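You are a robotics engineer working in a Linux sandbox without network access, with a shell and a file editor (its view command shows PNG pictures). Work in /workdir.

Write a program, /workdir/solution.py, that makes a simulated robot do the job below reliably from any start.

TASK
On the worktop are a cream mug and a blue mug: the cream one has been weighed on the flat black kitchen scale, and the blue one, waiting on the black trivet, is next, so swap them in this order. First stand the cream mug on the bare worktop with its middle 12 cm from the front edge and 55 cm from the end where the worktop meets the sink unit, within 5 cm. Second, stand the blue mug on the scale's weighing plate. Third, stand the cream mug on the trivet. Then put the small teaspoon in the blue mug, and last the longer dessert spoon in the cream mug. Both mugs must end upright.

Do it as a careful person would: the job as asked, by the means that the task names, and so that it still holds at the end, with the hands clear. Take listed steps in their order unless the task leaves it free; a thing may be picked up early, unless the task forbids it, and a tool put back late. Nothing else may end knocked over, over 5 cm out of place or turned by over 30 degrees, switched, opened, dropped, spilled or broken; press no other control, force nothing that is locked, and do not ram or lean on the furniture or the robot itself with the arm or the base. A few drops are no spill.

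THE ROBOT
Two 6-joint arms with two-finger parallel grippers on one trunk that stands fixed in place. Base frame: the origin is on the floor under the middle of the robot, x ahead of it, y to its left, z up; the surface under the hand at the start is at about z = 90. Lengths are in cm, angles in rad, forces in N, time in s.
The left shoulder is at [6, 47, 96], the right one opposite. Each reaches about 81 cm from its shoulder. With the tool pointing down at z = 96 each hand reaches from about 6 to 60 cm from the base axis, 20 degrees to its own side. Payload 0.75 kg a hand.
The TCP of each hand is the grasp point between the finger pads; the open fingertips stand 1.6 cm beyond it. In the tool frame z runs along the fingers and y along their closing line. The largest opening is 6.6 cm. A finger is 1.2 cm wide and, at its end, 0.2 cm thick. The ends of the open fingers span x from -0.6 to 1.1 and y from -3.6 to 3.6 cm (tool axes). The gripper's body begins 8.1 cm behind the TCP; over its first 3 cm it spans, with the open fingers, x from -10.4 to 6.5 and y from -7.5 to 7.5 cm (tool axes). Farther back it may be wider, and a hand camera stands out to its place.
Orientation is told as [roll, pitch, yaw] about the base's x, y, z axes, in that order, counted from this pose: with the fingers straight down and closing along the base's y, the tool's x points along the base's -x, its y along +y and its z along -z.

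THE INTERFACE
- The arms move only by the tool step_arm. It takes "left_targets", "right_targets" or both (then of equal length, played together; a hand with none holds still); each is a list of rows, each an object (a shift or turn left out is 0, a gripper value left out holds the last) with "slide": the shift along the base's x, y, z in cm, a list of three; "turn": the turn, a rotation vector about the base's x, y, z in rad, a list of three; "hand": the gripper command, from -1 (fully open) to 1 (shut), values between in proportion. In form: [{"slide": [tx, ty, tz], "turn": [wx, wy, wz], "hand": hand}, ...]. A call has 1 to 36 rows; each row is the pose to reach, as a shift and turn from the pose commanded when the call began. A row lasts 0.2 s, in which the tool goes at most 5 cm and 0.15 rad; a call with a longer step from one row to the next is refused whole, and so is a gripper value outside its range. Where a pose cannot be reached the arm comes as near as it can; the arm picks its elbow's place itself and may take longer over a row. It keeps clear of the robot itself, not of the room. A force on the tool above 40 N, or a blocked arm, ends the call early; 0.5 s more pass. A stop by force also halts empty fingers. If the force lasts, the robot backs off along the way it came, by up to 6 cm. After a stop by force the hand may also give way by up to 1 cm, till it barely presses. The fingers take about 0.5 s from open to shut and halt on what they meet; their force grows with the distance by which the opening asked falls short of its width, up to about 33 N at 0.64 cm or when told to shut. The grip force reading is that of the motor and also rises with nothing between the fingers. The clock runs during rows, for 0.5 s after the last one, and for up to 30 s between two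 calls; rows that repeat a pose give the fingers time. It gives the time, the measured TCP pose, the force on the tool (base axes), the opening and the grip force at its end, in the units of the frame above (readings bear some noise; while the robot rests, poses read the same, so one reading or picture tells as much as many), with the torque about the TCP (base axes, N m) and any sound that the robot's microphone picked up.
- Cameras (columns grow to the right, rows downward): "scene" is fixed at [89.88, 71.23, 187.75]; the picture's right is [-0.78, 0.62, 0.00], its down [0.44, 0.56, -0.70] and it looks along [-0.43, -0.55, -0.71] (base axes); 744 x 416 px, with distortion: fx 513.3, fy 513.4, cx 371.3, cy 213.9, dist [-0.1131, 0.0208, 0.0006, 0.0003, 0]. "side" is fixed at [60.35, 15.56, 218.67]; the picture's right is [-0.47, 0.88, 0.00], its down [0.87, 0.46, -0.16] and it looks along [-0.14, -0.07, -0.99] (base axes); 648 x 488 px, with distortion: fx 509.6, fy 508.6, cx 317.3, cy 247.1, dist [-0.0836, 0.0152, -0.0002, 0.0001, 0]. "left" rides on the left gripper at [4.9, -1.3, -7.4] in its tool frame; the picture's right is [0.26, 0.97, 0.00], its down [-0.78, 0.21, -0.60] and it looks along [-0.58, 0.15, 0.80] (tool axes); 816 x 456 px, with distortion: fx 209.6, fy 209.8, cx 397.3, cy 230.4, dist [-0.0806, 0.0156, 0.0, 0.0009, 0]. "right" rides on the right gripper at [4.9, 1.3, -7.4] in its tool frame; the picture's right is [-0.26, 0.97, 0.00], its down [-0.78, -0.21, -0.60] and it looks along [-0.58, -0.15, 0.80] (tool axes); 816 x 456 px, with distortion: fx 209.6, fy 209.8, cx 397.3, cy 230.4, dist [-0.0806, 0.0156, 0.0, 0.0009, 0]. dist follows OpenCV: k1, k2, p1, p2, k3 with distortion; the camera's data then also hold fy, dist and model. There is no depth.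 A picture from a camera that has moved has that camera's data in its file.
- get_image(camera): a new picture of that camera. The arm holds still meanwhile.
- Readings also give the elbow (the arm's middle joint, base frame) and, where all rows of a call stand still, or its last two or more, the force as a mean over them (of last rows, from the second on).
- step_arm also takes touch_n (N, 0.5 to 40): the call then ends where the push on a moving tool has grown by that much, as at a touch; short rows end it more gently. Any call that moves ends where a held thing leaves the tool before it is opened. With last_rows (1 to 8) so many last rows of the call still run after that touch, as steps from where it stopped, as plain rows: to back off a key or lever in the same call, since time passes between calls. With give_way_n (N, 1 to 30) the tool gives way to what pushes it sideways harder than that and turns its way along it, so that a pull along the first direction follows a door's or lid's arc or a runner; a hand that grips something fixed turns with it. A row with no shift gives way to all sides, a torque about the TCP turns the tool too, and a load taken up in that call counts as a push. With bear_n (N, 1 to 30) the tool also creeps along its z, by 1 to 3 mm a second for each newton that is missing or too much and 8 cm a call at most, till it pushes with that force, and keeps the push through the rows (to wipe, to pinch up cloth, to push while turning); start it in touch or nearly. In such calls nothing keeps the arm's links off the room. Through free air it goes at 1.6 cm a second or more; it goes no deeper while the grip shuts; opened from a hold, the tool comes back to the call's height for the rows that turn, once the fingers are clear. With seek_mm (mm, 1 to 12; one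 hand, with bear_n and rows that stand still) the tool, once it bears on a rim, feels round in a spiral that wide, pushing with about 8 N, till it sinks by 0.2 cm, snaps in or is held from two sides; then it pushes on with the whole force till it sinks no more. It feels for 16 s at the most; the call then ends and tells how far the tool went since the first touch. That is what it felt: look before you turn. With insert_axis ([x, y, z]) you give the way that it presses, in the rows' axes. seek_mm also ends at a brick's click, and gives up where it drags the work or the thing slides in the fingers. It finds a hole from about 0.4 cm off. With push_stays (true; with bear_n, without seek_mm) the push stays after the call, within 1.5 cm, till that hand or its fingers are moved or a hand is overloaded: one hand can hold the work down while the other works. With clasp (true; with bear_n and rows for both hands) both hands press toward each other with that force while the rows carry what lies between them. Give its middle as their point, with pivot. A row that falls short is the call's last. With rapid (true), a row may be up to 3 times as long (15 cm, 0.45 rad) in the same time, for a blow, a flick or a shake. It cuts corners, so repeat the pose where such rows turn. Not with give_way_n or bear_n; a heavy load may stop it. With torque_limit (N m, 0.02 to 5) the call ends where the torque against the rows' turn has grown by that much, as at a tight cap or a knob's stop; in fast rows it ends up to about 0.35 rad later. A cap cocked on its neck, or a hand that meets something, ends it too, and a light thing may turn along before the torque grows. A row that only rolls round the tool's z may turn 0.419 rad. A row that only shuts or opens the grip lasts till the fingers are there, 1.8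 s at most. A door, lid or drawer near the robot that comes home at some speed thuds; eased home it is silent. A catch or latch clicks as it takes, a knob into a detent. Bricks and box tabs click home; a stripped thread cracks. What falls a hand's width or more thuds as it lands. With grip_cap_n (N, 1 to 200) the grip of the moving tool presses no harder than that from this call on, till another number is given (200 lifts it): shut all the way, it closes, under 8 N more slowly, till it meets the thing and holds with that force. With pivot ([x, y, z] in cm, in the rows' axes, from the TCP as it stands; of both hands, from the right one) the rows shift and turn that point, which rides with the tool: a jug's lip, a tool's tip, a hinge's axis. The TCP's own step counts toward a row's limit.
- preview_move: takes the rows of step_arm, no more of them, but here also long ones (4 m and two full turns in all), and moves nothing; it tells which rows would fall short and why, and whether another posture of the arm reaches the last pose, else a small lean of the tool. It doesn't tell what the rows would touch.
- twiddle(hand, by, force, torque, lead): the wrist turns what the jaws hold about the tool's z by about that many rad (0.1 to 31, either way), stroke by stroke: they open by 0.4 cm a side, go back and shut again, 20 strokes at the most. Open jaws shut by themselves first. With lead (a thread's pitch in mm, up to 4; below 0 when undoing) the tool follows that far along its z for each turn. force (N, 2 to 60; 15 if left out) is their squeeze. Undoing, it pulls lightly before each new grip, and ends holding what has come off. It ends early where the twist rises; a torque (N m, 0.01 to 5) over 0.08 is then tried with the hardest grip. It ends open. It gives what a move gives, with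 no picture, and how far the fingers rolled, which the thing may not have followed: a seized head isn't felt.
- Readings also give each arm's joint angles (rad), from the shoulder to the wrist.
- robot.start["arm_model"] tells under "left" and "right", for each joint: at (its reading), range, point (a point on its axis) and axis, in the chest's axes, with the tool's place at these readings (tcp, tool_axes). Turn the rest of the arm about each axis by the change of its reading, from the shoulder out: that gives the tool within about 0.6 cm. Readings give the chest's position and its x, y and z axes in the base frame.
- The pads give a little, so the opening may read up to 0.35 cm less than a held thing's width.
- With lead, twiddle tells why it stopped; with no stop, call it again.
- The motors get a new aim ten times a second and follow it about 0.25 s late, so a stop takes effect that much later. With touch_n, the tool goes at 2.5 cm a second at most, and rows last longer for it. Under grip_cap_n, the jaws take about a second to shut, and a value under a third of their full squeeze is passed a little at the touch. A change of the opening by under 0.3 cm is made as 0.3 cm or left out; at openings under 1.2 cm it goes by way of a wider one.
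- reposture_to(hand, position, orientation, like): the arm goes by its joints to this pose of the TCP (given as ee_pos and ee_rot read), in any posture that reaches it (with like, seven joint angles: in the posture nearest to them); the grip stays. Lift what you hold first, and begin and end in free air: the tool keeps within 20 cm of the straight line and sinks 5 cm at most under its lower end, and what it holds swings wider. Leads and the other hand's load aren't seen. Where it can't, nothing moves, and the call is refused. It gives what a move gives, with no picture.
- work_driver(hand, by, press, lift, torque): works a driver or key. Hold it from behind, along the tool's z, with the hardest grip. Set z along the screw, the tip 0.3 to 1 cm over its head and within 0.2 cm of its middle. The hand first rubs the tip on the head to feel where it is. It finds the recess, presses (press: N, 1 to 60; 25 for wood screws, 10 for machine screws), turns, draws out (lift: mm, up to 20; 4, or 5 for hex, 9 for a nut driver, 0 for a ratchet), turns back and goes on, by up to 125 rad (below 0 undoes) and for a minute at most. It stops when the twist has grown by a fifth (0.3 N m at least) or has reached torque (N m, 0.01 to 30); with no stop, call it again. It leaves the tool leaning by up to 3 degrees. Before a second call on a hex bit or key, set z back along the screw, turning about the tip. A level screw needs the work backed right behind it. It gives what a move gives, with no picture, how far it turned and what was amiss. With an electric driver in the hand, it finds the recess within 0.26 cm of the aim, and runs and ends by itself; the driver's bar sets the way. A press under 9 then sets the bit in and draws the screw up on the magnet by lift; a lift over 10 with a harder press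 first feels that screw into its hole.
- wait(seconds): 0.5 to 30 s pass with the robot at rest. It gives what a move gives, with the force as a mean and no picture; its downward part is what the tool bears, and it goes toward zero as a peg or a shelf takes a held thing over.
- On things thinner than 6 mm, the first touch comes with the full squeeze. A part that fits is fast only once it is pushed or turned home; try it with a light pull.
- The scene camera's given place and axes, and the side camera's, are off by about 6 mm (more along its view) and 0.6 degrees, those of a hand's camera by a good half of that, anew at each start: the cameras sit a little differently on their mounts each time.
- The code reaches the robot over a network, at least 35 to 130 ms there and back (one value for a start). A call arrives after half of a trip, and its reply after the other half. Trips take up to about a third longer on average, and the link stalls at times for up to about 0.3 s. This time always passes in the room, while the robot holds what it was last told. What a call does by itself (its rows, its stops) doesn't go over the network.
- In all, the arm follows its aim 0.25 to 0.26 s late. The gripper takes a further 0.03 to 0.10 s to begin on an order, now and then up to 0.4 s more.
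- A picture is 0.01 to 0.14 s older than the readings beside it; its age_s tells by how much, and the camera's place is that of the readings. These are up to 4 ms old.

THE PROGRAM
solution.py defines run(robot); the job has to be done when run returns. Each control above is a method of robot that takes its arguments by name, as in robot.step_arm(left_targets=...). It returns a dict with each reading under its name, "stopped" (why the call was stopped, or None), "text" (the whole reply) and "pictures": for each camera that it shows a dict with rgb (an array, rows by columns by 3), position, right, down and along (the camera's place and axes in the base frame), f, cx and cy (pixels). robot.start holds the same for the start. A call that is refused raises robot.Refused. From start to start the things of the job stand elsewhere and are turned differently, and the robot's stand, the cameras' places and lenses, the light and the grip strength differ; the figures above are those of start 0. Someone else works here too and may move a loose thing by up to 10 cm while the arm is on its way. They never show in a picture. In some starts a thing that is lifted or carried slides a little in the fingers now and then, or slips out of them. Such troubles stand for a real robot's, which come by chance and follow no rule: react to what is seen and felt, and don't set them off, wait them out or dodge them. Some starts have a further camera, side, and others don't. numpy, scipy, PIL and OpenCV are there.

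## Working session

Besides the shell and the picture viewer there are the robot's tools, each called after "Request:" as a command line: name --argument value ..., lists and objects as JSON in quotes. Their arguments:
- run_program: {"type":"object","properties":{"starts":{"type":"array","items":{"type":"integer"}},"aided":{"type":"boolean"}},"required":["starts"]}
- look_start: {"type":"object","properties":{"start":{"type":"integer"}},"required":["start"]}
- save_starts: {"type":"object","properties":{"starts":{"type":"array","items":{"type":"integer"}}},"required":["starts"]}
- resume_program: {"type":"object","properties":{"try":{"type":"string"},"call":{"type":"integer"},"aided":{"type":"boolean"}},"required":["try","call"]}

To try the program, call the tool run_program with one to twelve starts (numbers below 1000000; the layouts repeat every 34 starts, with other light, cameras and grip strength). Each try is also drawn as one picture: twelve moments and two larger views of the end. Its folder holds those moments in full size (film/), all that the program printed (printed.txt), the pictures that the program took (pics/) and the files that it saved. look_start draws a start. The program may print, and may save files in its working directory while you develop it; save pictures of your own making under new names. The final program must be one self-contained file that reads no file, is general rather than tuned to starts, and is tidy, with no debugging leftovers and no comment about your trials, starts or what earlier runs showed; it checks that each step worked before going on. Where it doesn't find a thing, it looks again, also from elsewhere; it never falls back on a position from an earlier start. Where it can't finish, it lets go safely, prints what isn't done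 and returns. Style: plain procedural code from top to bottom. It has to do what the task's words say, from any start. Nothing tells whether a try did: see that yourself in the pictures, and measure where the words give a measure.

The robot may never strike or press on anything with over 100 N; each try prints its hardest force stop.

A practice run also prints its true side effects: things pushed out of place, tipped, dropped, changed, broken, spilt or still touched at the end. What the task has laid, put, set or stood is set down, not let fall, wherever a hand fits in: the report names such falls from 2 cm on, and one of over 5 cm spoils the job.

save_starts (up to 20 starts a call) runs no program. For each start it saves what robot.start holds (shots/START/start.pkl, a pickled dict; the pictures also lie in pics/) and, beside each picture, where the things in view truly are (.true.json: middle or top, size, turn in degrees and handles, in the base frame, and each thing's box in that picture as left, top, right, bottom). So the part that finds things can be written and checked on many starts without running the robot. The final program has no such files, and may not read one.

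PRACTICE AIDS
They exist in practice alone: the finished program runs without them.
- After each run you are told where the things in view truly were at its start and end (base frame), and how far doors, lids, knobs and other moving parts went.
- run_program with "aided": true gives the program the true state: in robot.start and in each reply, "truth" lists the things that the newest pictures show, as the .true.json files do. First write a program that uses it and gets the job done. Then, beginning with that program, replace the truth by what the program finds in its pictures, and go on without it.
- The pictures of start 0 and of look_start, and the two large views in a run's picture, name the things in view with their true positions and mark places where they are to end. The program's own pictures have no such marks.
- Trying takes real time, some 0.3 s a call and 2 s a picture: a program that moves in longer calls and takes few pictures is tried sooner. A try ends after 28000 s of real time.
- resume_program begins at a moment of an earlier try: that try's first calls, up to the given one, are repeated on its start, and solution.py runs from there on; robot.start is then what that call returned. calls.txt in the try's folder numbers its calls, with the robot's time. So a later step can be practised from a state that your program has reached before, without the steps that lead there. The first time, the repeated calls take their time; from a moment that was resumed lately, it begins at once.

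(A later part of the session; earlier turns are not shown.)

```bash
cd /workdir; cut -c1-175 runs/008_start0/log.txt | grep -v "^      T" | head -150
```

```text
  view l #0 True dp [-0.07  0.23  0.09] dr [ 3.4  0.1 -3. ] grip [-0.09 -0.04  0.03]
  view r #0 True dp [-0.05  0.15 -0.11] dr [-1.2 -1.   2.5] grip [ 0.38  0.33 -0.04]
 at cream mug [49.8  11.15 91.8 ] -90 0 was None
 at blue mug [50.   -6.85 91.8 ] -90 0 was None
 at scale [49.8 11.1 91.8] 0 None was None
 at trivet [50.  -6.9 91.8] 0 None was None
 at teaspoon [22.41 27.85 90.  ] -24 0 was None
 at dessert spoon [ 20.5  -17.71  90.  ] -6 0 was None
== stand_mug cream mug None
 -> plan_carry cream mug ('left', (0.2792526803190927), 1, ([ 0., -0.,  0.])) cpu 8
  move l #6 x1 t=12.1 [ 48.7  16.4 114. ] err [ 0.11 -0.06 -0.43] [0.1 0.4 0. ] lag [  2.  -1. -20.   1.   1.   5.] w 6.6 F [-14.5, 10.4, -7.6]
  move l #7 x1 t=13.7 [ 48.7  16.4 106. ] err [-0.05 -0.09 -0.45] [ 0.4  0.7 -0.3] lag [  0. -47.   4.   1. -11.  -1.] w 6.6 F [20.1, -13.9, 6.7]
  view l #8 True dp [ 0.04  0.2  -0.44] dr [0.2 0.  0.3] grip [-0.08 -0.04  0.03]
  move l #9 x1 t=15.9 [ 52.  14. 103.] err [ 0.12 -0.05 -0.21] [0.3 0.2 0.1] lag [  1. -11.  -9.   3.  -5.   3.] w 6.6 F [-20.6, 13.6, -9.3]
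  view l #10 True dp [-0.   -0.06  0.03] dr [-0.1  0.1  0. ] grip [-0.08 -0.04  0.04]
  move l #12 x1 t=18.9 [ 52.  14. 100.] err [ 0.01 -0.13 -0.16] [ 0.   0.3 -0.1] lag [  1. -55.  12.  -1. -15.  -3.] w 3.2 F [22.5, -15.5, 5.8]
  shut 0.38 33.6
 -> pinch_rim left cream mug True cpu 9
 -> way_for_mug cream mug [([49.8 , 11.15, 94.2 ]), ([31.25,  4.75, 94.2 ])] cpu 9
  move l #14 x1 t=21.1 [ 52.   14.  102.2] err [ 0.13 -0.12  0.05] [-0.2 -0.4  0.1] lag [  1. -15. -19.   4.   2.   2.] w 0.38 F [-22.3, 14.8, -11.4]
  move l #15 x1 t=24.9 [ 34.3   6.8 102.2] err [ 0.07 -0.11  0.18] [-0.5 -0.5 -0.2] lag [  2. -49.  -3.   3.  -2.   0.] w 0.38 F [7.1, -9.3, -4.0]
  view l #16 True dp [-0.03  0.16 -0.19] dr [ 0.2  0.1 -0. ] grip [-0.08 -0.04  0.04]
  move l #19 x1 t=27.8 [34.3  6.8 97.7] err [-0.14  0.03  0.23] [-0.2  0.  -0.2] lag [-0. -9. -5. -1. -7.  8.] w 0.38 F [2.3, -2.9, 7.0]
  move l #21 x1 t=31.4 [ 34.1   6.8 101.4] err [-0.05  0.05 -0.19] [ 0.3  0.1 -0.3] lag [ -0. -38. -14.  -1.   1.   1.] w 3.17 F [-0.4, -0.1, -7.8]
  move l #23 x1 t=33.8 [ 31.8  10.1 103.9] err [-0.04 -0.07 -0.29] [0.2 0.3 0.1] lag [ -0. -41.   0.  -1.   2.   2.] w 6.57 F [10.1, -13.7, 1.8]
  view l #24 True dp [ 0.08 -0.02  0.  ] dr [-0.  -0.2  0.1] grip [-0.08 -0.04  0.04]
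 -> stand_mug cream mug None cpu 10
== stand_mug blue mug scale
 -> plan_carry blue mug scale ('left', (0.8028514559173916), 1, ([ 0., -0.,  0.])) cpu 11
  move l #30 x1 t=37.8 [ 31.9  10.  114. ] err [0.09 0.07 0.18] [-0.1 -0.1  0.4] lag [ 2. -9. -5.  1. -2. -1.] w 6.57 F [-9.1, 14.2, -12.6]
  move l #31 x1 t=40.4 [ 48.6  -0.  114. ] err [-0.13  0.11 -0.12] [ 0.7  0.4 -0.3] lag [ -1. -12.  -3.  -0. -19.   1.] w 6.57 F [-16.7, 18.3, -11.0]
  move l #32 x1 t=42.2 [ 49.9  -1.5 106.8] err [0.   0.11 0.1 ] [-0.  -0.2 -0.1] lag [-0. -5. -7. -3. -7.  6.] w 6.57 F [2.5, -2.2, 6.6]
  view l #33 True dp [-0.05 -0.04  0.04] dr [-0.2  0.1 -0. ] grip [-0.08 -0.04  0.04]
  move l #35 x2 t=45.4 [ 52.6  -4.5 103.8] err [ 0.05  0.11 -0.24] [0.3 0.3 0.1] lag [  3.  -6. -16.  -0.  -6.   2.] w 6.57 F [-21.1, 22.1, -8.7]
  view l #36 True dp [-0.02 -0.02  0.01] dr [ 0.1  0.  -0.1] grip [-0.08 -0.04  0.04]
  move l #38 x1 t=48.6 [ 52.6  -4.5 100.8] err [ 0.09 -0.07  0.28] [-0.2 -0.2 -0.2] lag [  3. -57.   8.  -6. -13.   1.] w 3.17 F [23.6, -23.9, 4.5]
  shut 0.66 32.5
 -> pinch_rim left blue mug True cpu 12
 -> way_for_mug blue mug [([50.  , -6.85, 94.2 ]), ([49.8, 11.1, 94.2])] cpu 12
  move l #40 x1 t=50.8 [ 52.6  -4.5 103.5] err [ 0.1  -0.11  0.24] [-0.  -0.5 -0.1] lag [  1. -19. -10.   8. -10.   7.] w 0.66 F [-22.1, 23.6, -11.4]
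  move l #41 x1 t=54.4 [ 51.9  14.  103.5] err [ 0.14 -0.22  0.66] [-0.3 -1.2 -0.6] lag [ -2. -55.  -2.  -2. -10.  13.] w 0.64 F [15.8, -12.0, 0.2]
  view l #42 True dp [0.11 0.02 0.12] dr [-0.2 -0.2  0.2] grip [-0.08 -0.04  0.04]
  move l #45 x1 t=57.3 [ 51.9  14.  100.8] err [0.08 0.   0.57] [-0.5 -0.5  0.2] lag [ -1. -10.  -1.   2. -10.   2.] w 0.64 F [-0.7, 0.2, 3.5]
  move l #47 x1 t=61.3 [ 51.9  14.  104.9] err [-0.07  0.05 -0.28] [0.2 0.2 0.1] lag [  1. -42. -13.   3.  -1.  -2.] w 3.19 F [1.3, 0.2, -8.8]
  move l #49 x1 t=63.7 [ 48.7  16.3 107.4] err [-0.06  0.17  0.1 ] [ 0.   0.  -0.3] lag [  3. -34.  -2. -10.  -5.  13.] w 6.59 F [13.2, -10.7, 1.3]
  view l #50 True dp [-0.05 -0.06 -0.09] dr [-0.1  0.1 -0. ] grip [-0.08 -0.04  0.04]
 -> stand_mug blue mug scale None cpu 13
== stand_mug cream mug trivet
 -> plan_carry cream mug trivet ('right', (0.33161255787892263), 1, ([0., 0., 0.])) cpu 14
  move l #55 x1 t=66.5 [ 48.6  16.4 114. ] err [-0.08 -0.04 -0.23] [ 0.1  0.2 -0. ] lag [  1. -10. -18.  -2.  -1.   4.] w 6.59 F [-9.5, 5.4, -7.8]
  move l #56 x1 t=70.5 [ 31.  47. 116.] err [ 0.11  0.02 -0.06] [ 0.2 -0.3  0.2] lag [ -5. -20.  -4.   1.   5.  -1.] w 6.59 F [7.9, -1.3, 4.2]
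  move r #58 x1 t=76.3 [ 25.5   0.5 114. ] err [ 0.16  0.12 -0.32] [-0.4  0.3 -0.5] lag [  3. -11.  -6.   2.  -5.  -4.] w 6.6 F [-9.7, -23.2, -17.0]
  move r #59 x1 t=78.1 [ 26.3   2.3 104.2] err [-0.04 -0.05 -0.16] [-0.1  0.1  0.1] lag [ 3. -6. -6. -0. -1. -2.] w 6.6 F [3.2, 6.3, 8.0]
  view r #60 True dp [ 0.22 -0.03  0.04] dr [ 0.1  0.1 -0.1] grip [ 0.38  0.34 -0.03]
  move r #62 x2 t=81.2 [ 27.8   6.  101.2] err [ 0.   -0.08 -0.21] [-0.4 -0.1 -0. ] lag [  3.  -9. -20.   1.  -5.   4.] w 6.6 F [-6.1, -17.5, -4.9]
  view r #63 True dp [-0.01  0.    0.02] dr [ 0.  0. -0.] grip [ 0.38  0.34 -0.02]
  move r #65 x1 t=84.2 [27.8  6.  98.2] err [-0.14  0.13  0.08] [-0.1  0.1  0.2] lag [  1. -45.   6.   1. -11.  -3.] w 3.2 F [9.5, 21.8, 5.2]
  shut 0.52 32.5
 -> pinch_rim right cream mug True cpu 15
 -> way_for_mug cream mug [([31.13,  4.54, 94.2 ]), ([50. , -6.9, 94.2])] cpu 15
  move r #67 x1 t=86.8 [ 27.8   6.  102.4] err [-0.13  0.15  0.24] [ 0.5 -0.2  0.4] lag [  1.  -9. -26.   2.   3.  -1.] w 0.5 F [-10.2, -26.7, -12.7]
  move r #68 x1 t=91.0 [ 47.5  -4.3 102.4] err [0.06 0.19 0.02] [ 0.4  0.1 -0.3] lag [ -2. -19. -10.  -1.  -2.  -2.] w 0.5 F [-6.8, -7.0, -4.8]
  view r #69 True dp [-0.04 -0.04 -0.07] dr [-0.1  0.  -0. ] grip [ 0.38  0.34 -0.02]
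  move r #72 x1 t=93.3 [47.5 -4.3 99.7] err [0.08 0.12 0.61] [ 0.6 -0.6  0.2] lag [ -2. -53.   2.  -3.  -8.  -2.] w 0.5 F [5.1, 6.4, -3.5]
  move r #74 x1 t=96.9 [ 47.6  -4.2 103.8] err [-0.03 -0.17 -0.23] [-0.5  0.1 -0. ] lag [ -2.  -6. -20.   7.   3.  -2.] w 3.16 F [-22.4, -22.6, -12.4]
  move r #76 x1 t=99.3 [ 44.8  -7.1 106.3] err [-0.05 -0.01 -0.3 ] [-0.3  0.3  0. ] lag [ -2. -43.  -7.   2.  -6.  -2.] w 6.56 F [21.4, 20.8, 10.9]
  view r #77 True dp [ 0.01 -0.01  0.01] dr [ 0.1 -0.1 -0. ] grip [ 0.38  0.34 -0.02]
 at cream mug [50.21 -6.3  91.8 ] -131 0 was [50.  -6.9 91.8]
 -> stand_mug cream mug trivet None cpu 16
== put_spoon teaspoon blue mug
  move r #82 x1 t=102.0 [ 41.9 -10.  114. ] err [ 0.03  0.02 -0.02] [-0.1  0.  -0.1] lag [ -2. -43.  -8.   4.  -2.  -4.] w 6.56 F [2.0, 1.5, -5.4]
  move r #83 x1 t=106.3 [ 31. -47. 116.] err [0.22 0.05 0.17] [ 0.2 -0.6  0.3] lag [ -1. -27.   2.   0.   3.  -0.] w 6.56 F [11.2, 0.7, 8.9]
  move l #84 x1 t=109.1 [ 26.6  27.1 114. ] err [-0.17  0.11  0.07] [-0.2 -0.   0.2] lag [  2.  -3. -15.  -0.  -0.   0.] w 6.59 F [-6.7, 8.2, -8.1]
  view l #85 True dp [ 0.03  0.12 -0.03] dr [ 0.3 -0.2 -0. ] grip [-0.08 -0.04  0.03]
 -> plan_spoon teaspoon blue mug ('left', ([33.19, 23.05, 91.6 ]), ([ 0.,  0., -1.])) cpu 17
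  move l #89 x1 t=112.4 [ 33.2  23.  114. ] err [0.   0.09 0.12] [-0.2 -0.   0.1] lag [ -0.  -3. -12.  -0.   2.   5.] w 6.59 F [-11.0, 8.8, -10.8]
  move l #90 x1 t=114.8 [33.2 23.  95.6] err [-0.01 -0.08  0.09] [-0.1  0.2 -0.3] lag [ 0. -5.  2. -5. -6.  1.] w 6.59 F [0.9, -0.8, 5.8]
  view l #91 True dp [-0.01  0.08  0.01] dr [0.  0.1 0.1] grip [-0.08 -0.04  0.03]
  move l #93 x1 t=117.8 [33.2 23.  93.1] err [-0.   -0.01  0.02] [-0.3 -0.  -0.2] lag [ 0. -2. -1. -5. -1. 10.] w 3.19 F [0.6, -1.2, 5.5]
  move l #94 x1 t=119.2 [33.2 23.  91.4] err [0.04 0.15 0.17] [0.  0.3 0.1] lag [  4.  -0.   2.  -5. -11.   9.] w 3.2 F [3.2, -3.3, 14.3]
  shut 0.77 33.6
 -> pinch_handle teaspoon blue mug left cpu 18
  move r #96 x1 t=124.4 [ 35.6  -8.1 114. ] err [-0.14 -0.01  0.1 ] [-0.   0.5 -0.1] lag [  3.  -7.   3.  -1. -16.   1.] w 6.56 F [0.1, -2.5, 4.4]
  view r #97 True dp [-0.01 -0.06  0.01] dr [ 0.   0.  -0.1] grip [ 0.38  0.34 -0.02]
  move l #98 x1 t=126.2 [33.5 23.6 94.5] err [-0.09 -0.1  -0.36] [0.  0.4 0.3] lag [  6. -36. -15.   1.   7.   2.] w 0.77 F [0.5, 0.3, -9.1]
  move l #99 x1 t=128.4 [ 33.5  23.6 105. ] err [-0.06 -0.11 -0.05] [-0.1  0.3 -0.3] lag [  6. -36. -13.  -6.   3.  -0.] w 0.77 F [1.4, 0.2, -8.2]
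  move l #100 x1 t=133.7 [ 44.6  15.5 115.2] err [-0.05  0.07 -0.14] [ 0.1  0.3 -0.1] lag [  3.  -2.  -5. -20.  -5.  19.] w 0.77 F [-0.7, -0.8, 7.0]
  move l #101 x1 t=135.5 [ 50.8  10.4 115.2] err [-0.09 -0.09 -0.04] [0.1 0.3 0.1] lag [ -5.  -2. -18. -22. -12.  22.] w 0.77 F [-9.3, 9.4, -3.1]
  view r #102 True dp [-0.03  0.02  0.01] dr [0.  0.1 0. ] grip [ 0.38  0.34 -0.01]
  move l #105 x1 t=137.2 [ 50.8  10.4 115.2] err [ 0.03 -0.06  0.23] [-0.1 -0.4  0. ] lag [ -4.  -3. -15.  -8.  -8.  12.] w 0.77 F [-9.3, 6.0, -1.5]
  move l #106 x1 t=140.2 [ 50.8  10.4 104.7] err [-0.01 -0.05  0.14] [ 0.1  0.  -0. ] lag [  2.  -0.  -0.   4. -16.  -6.] w 0.77 F [1.7, -1.0, 5.3]
  view r #107 True dp [0.02 0.03 0.02] dr [ 0. -0.  0.] grip [ 0.38  0.34 -0.01]
  move l #109 x1 t=146.6 [ 43.2  16.6 109.3] err [-0.03  0.02  0.25] [ 0.2 -0.2 -0. ] lag [ -4. -31.  -0.  -0.  -4.   7.] w 6.56 F [10.0, -9.3, -1.6]
  view r #110 True dp [-0.01 -0.01 -0.04] dr [-0.1  0.1  0. ] grip [ 0.38  0.34 -0.01]
 spoon [{'name': 'teaspoon', 'centre': [52.1, 9.4, 99.0], 'size': [14.0, 2.9, 1.4], 'yaw': 139.0, 'tilt': 71, 'foot_top_z': [92.1, 105.9], 'handles': [[52.6, 9.0, 100.8]]}]
 -> spoon_is_in left teaspoon blue mug True cpu 20
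 -> put_spoon teaspoon blue mug None cpu 20
== put_spoon dessert spoon cream mug
  move l #114 x1 t=148.5 [ 43.2  16.6 114. ] err [0.03 0.24 0.45] [-0.1 -0.4  0.6] lag [ -4. -24. -15. -54.  -8.  56.] w 6.56 F [1.7, 1.3, -8.7]
  move l #115 x1 t=153.6 [ 31.  47. 116.] err [ 0.15 -0.05 -0.03] [-0.2 -0.6 -0.3] lag [ -3.  -2. -11.  -1.   4.   1.] w 6.56 F [-7.1, -0.9, -7.4]
  move r #116 x1 t=156.8 [ 28. -21. 114.] err [ 0.03 -0.07 -0.15] [-0.  -0.  -0.2] lag [  2.  -6. -16.  -2.   8.   3.] w 6.56 F [-7.9, -9.4, -10.7]
  view r #117 True dp [ 0.06 -0.01  0.07] dr [-0.1 -0.1  0. ] grip [ 0.38  0.34 -0.01]
 -> plan_spoon dessert spoon cream mug ('right', ([ 32.24, -18.95,  91.6 ]), ([ 0.,  0., -1.])) cpu 20
  move r #121 x1 t=161.5 [ 32.2 -18.9 114. ] err [-0.23  0.   -0.  ] [-0.1  0.4  0.1] lag [ -0.  -5. -16.  -3.  -0.   4.] w 6.56 F [-13.0, -12.1, -14.0]
  move r #122 x1 t=164.1 [ 32.2 -18.9  95.6] err [ 0.22 -0.   -0.04] [ 0.4 -0.2  0.4] lag [ 5. -6.  1. -5. -4.  9.] w 6.56 F [1.2, 1.9, 7.6]
  view r #123 True dp [-0.11 -0.14 -0.02] dr [-0.3 -0.   0.1] grip [ 0.38  0.34 -0.01]
  move r #125 x1 t=167.2 [ 32.2 -18.9  93.1] err [ 0.01 -0.01 -0.06] [ 0.3  0.1 -0.2] lag [ 5. -5. -2. -3. -1.  7.] w 3.16 F [1.3, 1.1, 6.1]
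  move r #126 x1 t=168.6 [ 32.2 -18.9  91.4] err [0.08 0.05 0.2 ] [ 0.4 -0.  -0.2] lag [ 7. -1.  1. -7. -3.  7.] w 3.19 F [3.4, 3.3, 12.6]
  shut 0.79 33.2
 -> pinch_handle dessert spoon cream mug right cpu 21
  move l #128 x1 t=173.6 [ 34.9  12.2 114. ] err [ 0.05 -0.06  0.02] [ 0.1  0.  -0. ] lag [  2.  -5.   4.   1. -12.  -3.] w 6.56 F [-2.0, 2.9, 2.2]
  view l #129 True dp [-0.04 -0.03 -0.08] dr [ 0.   0.  -0.2] grip [-0.08 -0.04  0.03]
  move r #130 x1 t=175.4 [ 32.3 -19.2  94.5] err [-0.06  0.22 -0.05] [0.  0.2 0.2] lag [  5. -41. -10.  -3.  -0.   4.] w 0.79 F [-0.7, -2.3, -9.6]
  move r #131 x1 t=177.6 [ 32.3 -19.2 105. ] err [-0.14 -0.07 -0.01] [0.  0.2 0.1] lag [  2. -35. -17.  -5.  -1.   5.] w 0.79 F [-1.4, 0.7, -9.5]
  move r #132 x1 t=183.4 [ 45.  -11.1 115.2] err [-0.19  0.03 -0.05] [-0.5  0.1  0.3] lag [ -2.  -3.  -1.   3. -12.  -1.] w 0.79 F [0.0, -0.3, 7.0]
  move r #133 x1 t=185.2 [ 50.9  -5.7 115.2] err [-0.04  0.17  0.14] [-0.1  0.1 -0.3] lag [ -3.  -6. -11. -26. -21.  27.] w 0.79 F [-12.3, -12.3, -3.6]
  view l #134 True dp [ 0.01 -0.02 -0.01] dr [ 0. -0. -0.] grip [-0.08 -0.04  0.03]
  move r #138 x2 t=188.0 [ 50.9  -5.7 115.2] err [ 0.02 -0.06 -0.13] [-0.3 -0.  -0.3] lag [ -0.  -5.  -3.  68.  -1. -67.] w 0.79 F [-0.3, 0.4, 3.4]
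  move r #139 x1 t=191.0 [ 50.9  -5.7 104.7] err [ 0.    0.04 -0.03] [0.  0.1 0.2] lag [  5.  -7.   1.  17. -15. -18.] w 0.79 F [3.7, 2.2, 7.1]
  view l #140 True dp [-0.02 -0.    0.02] dr [-0.1  0.   0.1] grip [-0.08 -0.04  0.03]
  move r #142 x1 t=197.8 [ 43.6 -12.4 109.1] err [ 0.   -0.07  0.14] [ 0.5 -0.2  0.1] lag [  1. -34.  -3.  10.   9. -11.] w 6.6 F [11.3, 9.8, -2.3]
  view l #143 True dp [-0.01 -0.01 -0.04] dr [ 0.   0.1 -0. ] grip [-0.08 -0.04  0.03]
 spoon [{'name': 'spoon', 'centre': [52.1, -4.4, 100.0], 'size': [18.9, 3.9, 1.8], 'yaw': -135.0, 'tilt': 55, 'foot_top_z': [91.7, 108.3], 'handles': [[53.2, -3.3, 102.2]]}]
 -> spoon_is_in right dessert spoon cream mug True cpu 23
 -> put_spoon dessert spoon cream mug None cpu 23
  move l #145 x1 t=202.4 [ 31.  47. 116.] err [ 0.14  0.04 -0.19] [0.1 0.4 0.3] lag [ -2. -23. -11.  -1.   2.   1.] w 6.56 F [2.0, -1.9, -7.2]
  move r #146 x1 t=203.8 [ 43.5 -12.5 114. ] err [-0.11 -0.17 -0.1 ] [-0.3  0.2 -0.1] lag [  1. -29. -19.  -9.  -1.  12.] w 6.6 F [0.5, -0.8, -9.8]
  move r #147 x1 t=208.9 [ 31. -47. 116.] err [-0.06  0.05 -0.11] [ 0.  -0.2  0.3] lag [ -1.  -1. -19.   1.   8.   0.] w 6.6 F [-9.2, 0.8, -12.2]
```

```bash
cd /workdir && for s in 1 2; do cut -c1-200 runs/008_start$s/log.txt | tail -n +9 ; done
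```

```text
 at cream mug [49.8   7.15 91.8 ] -90 0 was None
 at blue mug [ 50.   -10.85  91.8 ] -90 0 was None
 at scale [49.8  7.1 91.8] 0 None was None
 at trivet [ 50.  -10.9  91.8] 0 None was None
 at teaspoon [29.05 28.29 90.  ] -107 0 was None
 at dessert spoon [ 24.71 -26.72  90.  ] 69 0 was None
== stand_mug cream mug None
 -> plan_carry cream mug ('left', (0.2792526803190927), 1, ([ 0., -0.,  0.])) cpu 6
  move l #6 x1 t=10.7 [ 45.9  14.9 114. ] err [ 0.08  0.04 -0.28] [0.2 0.4 0.1] lag [  3.  -3. -19.  -3.   3.   4.] w 6.59 F [-8.3, 8.1, -4.9]
  move l #7 x1 t=12.4 [ 49.   12.4 106. ] err [ 0.04 -0.09 -0.24] [0.2 0.5 0. ] lag [  3. -13.  14.  -5. -15.   2.] w 6.59 F [1.9, -0.7, 7.0]
  view l #8 True dp [ 0.02  0.59 -0.04] dr [ 0.5 -0.2  0.1] grip [-0.16 -0.11  0.44]
  move l #9 x1 t=14.8 [ 52.1   9.9 103. ] err [ 0.05 -0.07 -0.18] [ 0.1  0.2 -0.2] lag [  2. -20.  13.   1. -19.   8.] w 6.59 F [-23.0, 20.0, -9.7]
  view l #10 True dp [0.07 0.01 0.02] dr [-0.  -0.   0.1] grip [-0.16 -0.11  0.45]
  move l #12 x1 t=18.3 [ 52.1   9.9 100. ] err [ 0.05 -0.06 -0.97] [0.4 0.8 0.2] lag [  2. -59.  11.  -1. -12.   3.] w 3.2 F [27.6, -24.0, 8.3]
  move l #13 x1 t=19.3 [ 52.1   9.9 100. ] err [ 0.06  0.01 -1.07] [ 0.9  0.5 -0.2] lag [  0. -57.   4.   3.  -8.  -3.] w 3.2 F [27.0, -22.5, 6.8]
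      T 14 mug (49.5, 5.1, 96.5) -91.0 0
  move l #15 x1 t=24.3 [ 45.9  14.9 114. ] err [ 0.18 -0.32 -0.51] [ 0.1  0.2 -0.2] lag [ -0. -48.  -4.   1.  -2.   3.] w 3.23 F [2.0, -0.9, -7.4]
  move l #16 x1 t=28.3 [ 31.  47. 116.] err [-0.01 -0.15 -0.29] [-0.2  0.  -0.1] lag [ -5. -23.  -2.  -2.   6.   0.] w 3.23 F [11.6, -1.2, 8.0]
 at cream mug [54.8   0.25 91.8 ] -90 0 was None
 at blue mug [ 55.   -17.75  91.8 ] -90 0 was None
 at scale [54.8  0.2 91.8] 0 None was None
 at trivet [ 55.  -17.8  91.8] 0 None was None
 at teaspoon [27.22 26.2  90.  ] -48 0 was None
 at dessert spoon [ 42.72 -34.11  90.  ] -153 0 was None
== stand_mug cream mug None
 -> plan_carry cream mug ('right', (0.6981317007977318), 1, ([0., 0., 0.])) cpu 8
  move l #5 x1 t=8.7 [ 31.  47. 116.] err [ 0.24 -0.08 -0.39] [0.1 0.7 0. ] lag [ -6. -30.  -3.   5.  -2.  -9.] w 6.61 F [11.9, -1.1, 10.0]
  move r #7 x1 t=12.9 [ 48.1  -1.7 114. ] err [ 0.01  0.12 -0.25] [-0.2 -0.   0.1] lag [ -3.  -1. -25.   5.  -1.  -5.] w 6.61 F [-22.1, -21.1, -16.8]
  move r #8 x1 t=14.8 [ 49.5  -0.2 106.7] err [ 0.01 -0.07 -0.48] [-0.5  0.2  0. ] lag [-1. -2. -7.  4. -0. -4.] w 6.61 F [5.5, 4.2, 9.3]
  view r #9 True dp [ 0.03 -0.45 -0.19] dr [ 0.1  0.1 -0.1] grip [ 0.32 -0.12  0.9 ]
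  move r #10 x1 t=17.1 [ 52.2   2.7 103.7] err [ 0.04  0.04 -0.21] [-0.1  0.1 -0.3] lag [ -0.  -7. -21.   3.   4.  -2.] w 6.61 F [-24.3, -25.2, -11.3]
  view r #11 True dp [ 0.03 -0.05  0.16] dr [ 0.2 -0.1 -0. ] grip [ 0.32 -0.13  0.9 ]
  move r #13 x1 t=20.4 [ 52.2   2.7 100.7] err [ 0.   -0.16 -0.32] [-0.5  0.2 -0.2] lag [ -0. -47. -10.   9.  -4.  -8.] w 3.19 F [26.2, 27.9, 6.9]
      T 14 mug (54.9, -1.9, 96.8) -92.0 5
  shut 0.7 32.5
 -> pinch_rim right cream mug True cpu 9
 -> way_for_mug cream mug [([54.8 ,  0.25, 94.2 ]), ([ 38.75, -15.25,  94.2 ])] cpu 9
      T 15 mug (55.0, -1.7, 99.4) -92.0 5
   STOP 15 stopped in row 3 (right hand): the force on the tool passed its limit at 40 N (the readings are from after the stop); the commanded pose is now the measured one
  move r #15 x1 t=23.0 [ 52.2   2.7 102.7] err [-0.06 -0.05  0.27] [ 0.4 -0.3 -0.3] lag [ -1. -38. -21.   0.  -5.   0.] w 0.67 F [5.7, 5.0, 2.9]
      T 16 mug (56.0, 0.7, 96.5) -91.0 0
      T 17 mug (55.8, 0.7, 96.5) -86.0 0
  move r #17 x1 t=27.7 [ 48.   -1.7 114. ] err [-0.06 -0.08 -1.75] [-1.4  1.4  0.1] lag [ -1. -39. -73.  -2.  20.   3.] w 3.19 F [2.4, 2.6, -6.4]
  move r #21 x4 t=35.8 [ 31. -47. 116.] err [-0.31  0.02 -0.7 ] [-0.2  1.5  0.1] lag [ -3. -21. -74.   7.  28.   5.] w 3.19 F [-1.2, -1.3, -9.9]
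```

View /workdir/runs/008_start0/film.png

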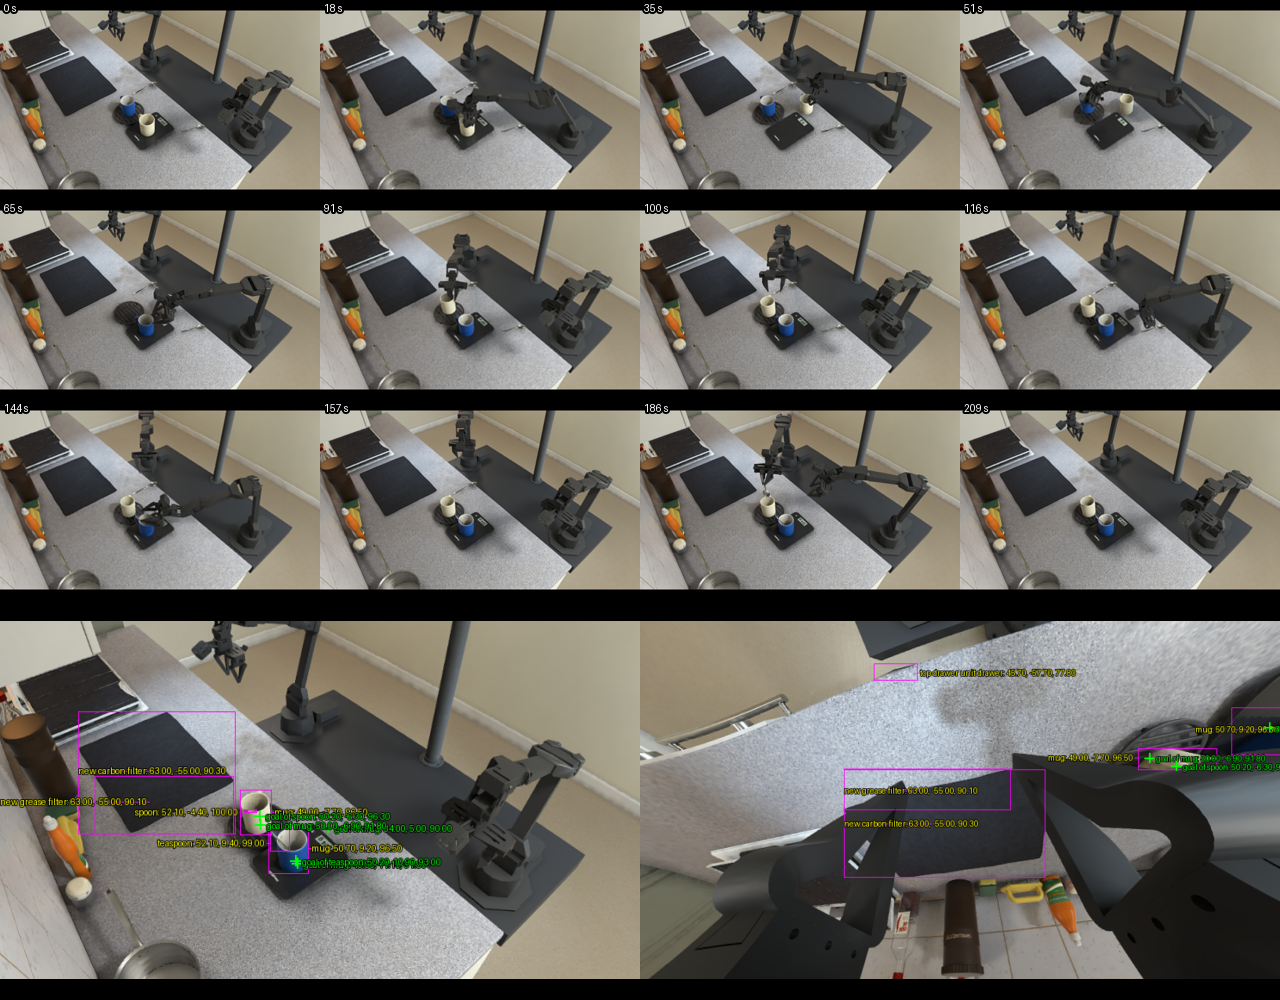

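```bash
cd /workdir && cat > /tmp/t.py <<'E'
import pickle,numpy as np,glob
rows=[]
for f in sorted(glob.glob('runs/008*/calls.pkl'))+sorted(glob.glob('runs/00[67]*/calls.pkl')):
    d=pickle.load(open(f,'rb')); C=d['calls'] if isinstance(d,dict) else d
    for n,k,r in C:
        if n=='step_arm':
            h='left' if 'left_targets' in k else 'right'
            rows.append((r[h+'_joint angles'][3],np.linalg.norm(r[h+'_ft_force'])))
rows=np.array(rows)
for a in np.arange(0.45,1.6,0.1):
    m=(rows[:,0]>=a)&(rows[:,0]<a+0.1)
    if m.any(): print(f'{a:.2f}',m.sum(),rows[m,1].max().round(1),np.sort(rows[m,1])[-4:].round())
d=pickle.load(open('runs/008_start2/calls.pkl','rb'))['calls']
print(d[15][2]['text'][:1800]); print(d[15][2].keys())
E
python /tmp/t.py
```

```text
0.45 4 37.7 [ 9. 19. 32. 38.]
0.55 10 36.8 [32. 34. 34. 37.]
0.65 14 38.9 [37. 38. 38. 39.]
0.75 5 26.4 [ 9. 14. 14. 26.]
0.85 8 31.8 [27. 29. 31. 32.]
0.95 7 27.9 [25. 27. 28. 28.]
1.05 3 22.6 [11. 21. 23.]
1.15 7 22.3 [16. 18. 18. 22.]
1.25 10 21.8 [16. 17. 18. 22.]
1.35 62 20.6 [20. 20. 21. 21.]
1.45 74 20.0 [19. 19. 20. 20.]
1.55 96 20.8 [19. 19. 19. 21.]
clock: 23.0
left_ee_pos: [31.59, 46.9, 115.55]
left_ee_rot: [-0.021, -0.019, 0.003]
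left_ft_force: [-1.9, 1.8, -1.4]
left_torque: [-0.11, -0.29, -0.05]
left_width: 6.61
left_grasp_force: 0.2
left_joint angles: [-0.012, -0.305, 0.0, 1.569, 0.021, 1.861, -0.003]
left_elbow: [2.59, 46.99, 126.39]
right_ee_pos: [52.36, 2.72, 103.86]
right_ee_rot: [0.146, -0.728, 0.656]
right_ft_force: [5.7, 5.0, 2.9]
right_torque: [0.11, 0.02, 0.01]
right_width: 0.67
right_grasp_force: 33.0
right_joint angles: [0.806, 0.759, 0.0, 0.644, 0.054, 1.002, 0.082]
right_elbow: [23.29, -29.01, 113.7]
right joints allow a turn about the tool's z of: [2.967, -3.142]
chest position: [-0.0, 0.01, 95.99]
chest axes: [[1.0, 0.0, -0.0001], [0.0, 1.0, 0.0], [0.0001, 0.0, 1.0]]
stops so far: 1, the hardest at 40 N
stopped in row 3 (right hand): the force on the tool passed its limit at 40 N (the readings are from after the stop); the commanded pose is now the measured one
dict_keys(['stopped', 'text', 'clock', 'left_ee_pos', 'left_ee_rot', 'left_ft_force', 'left_torque', 'left_width', 'left_grasp_force', 'left_joint angles', 'left_elbow', 'right_ee_pos', 'right_ee_rot', 'right_ft_force', 'right_torque', 'right_width', 'right_grasp_force', 'right_joint angles', 'right_elbow', "right joints allow a turn about the tool's z of", 'chest position', 'chest axes', 'stops so far', 'stopped in row 3 (right hand)', 'truth'])
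```

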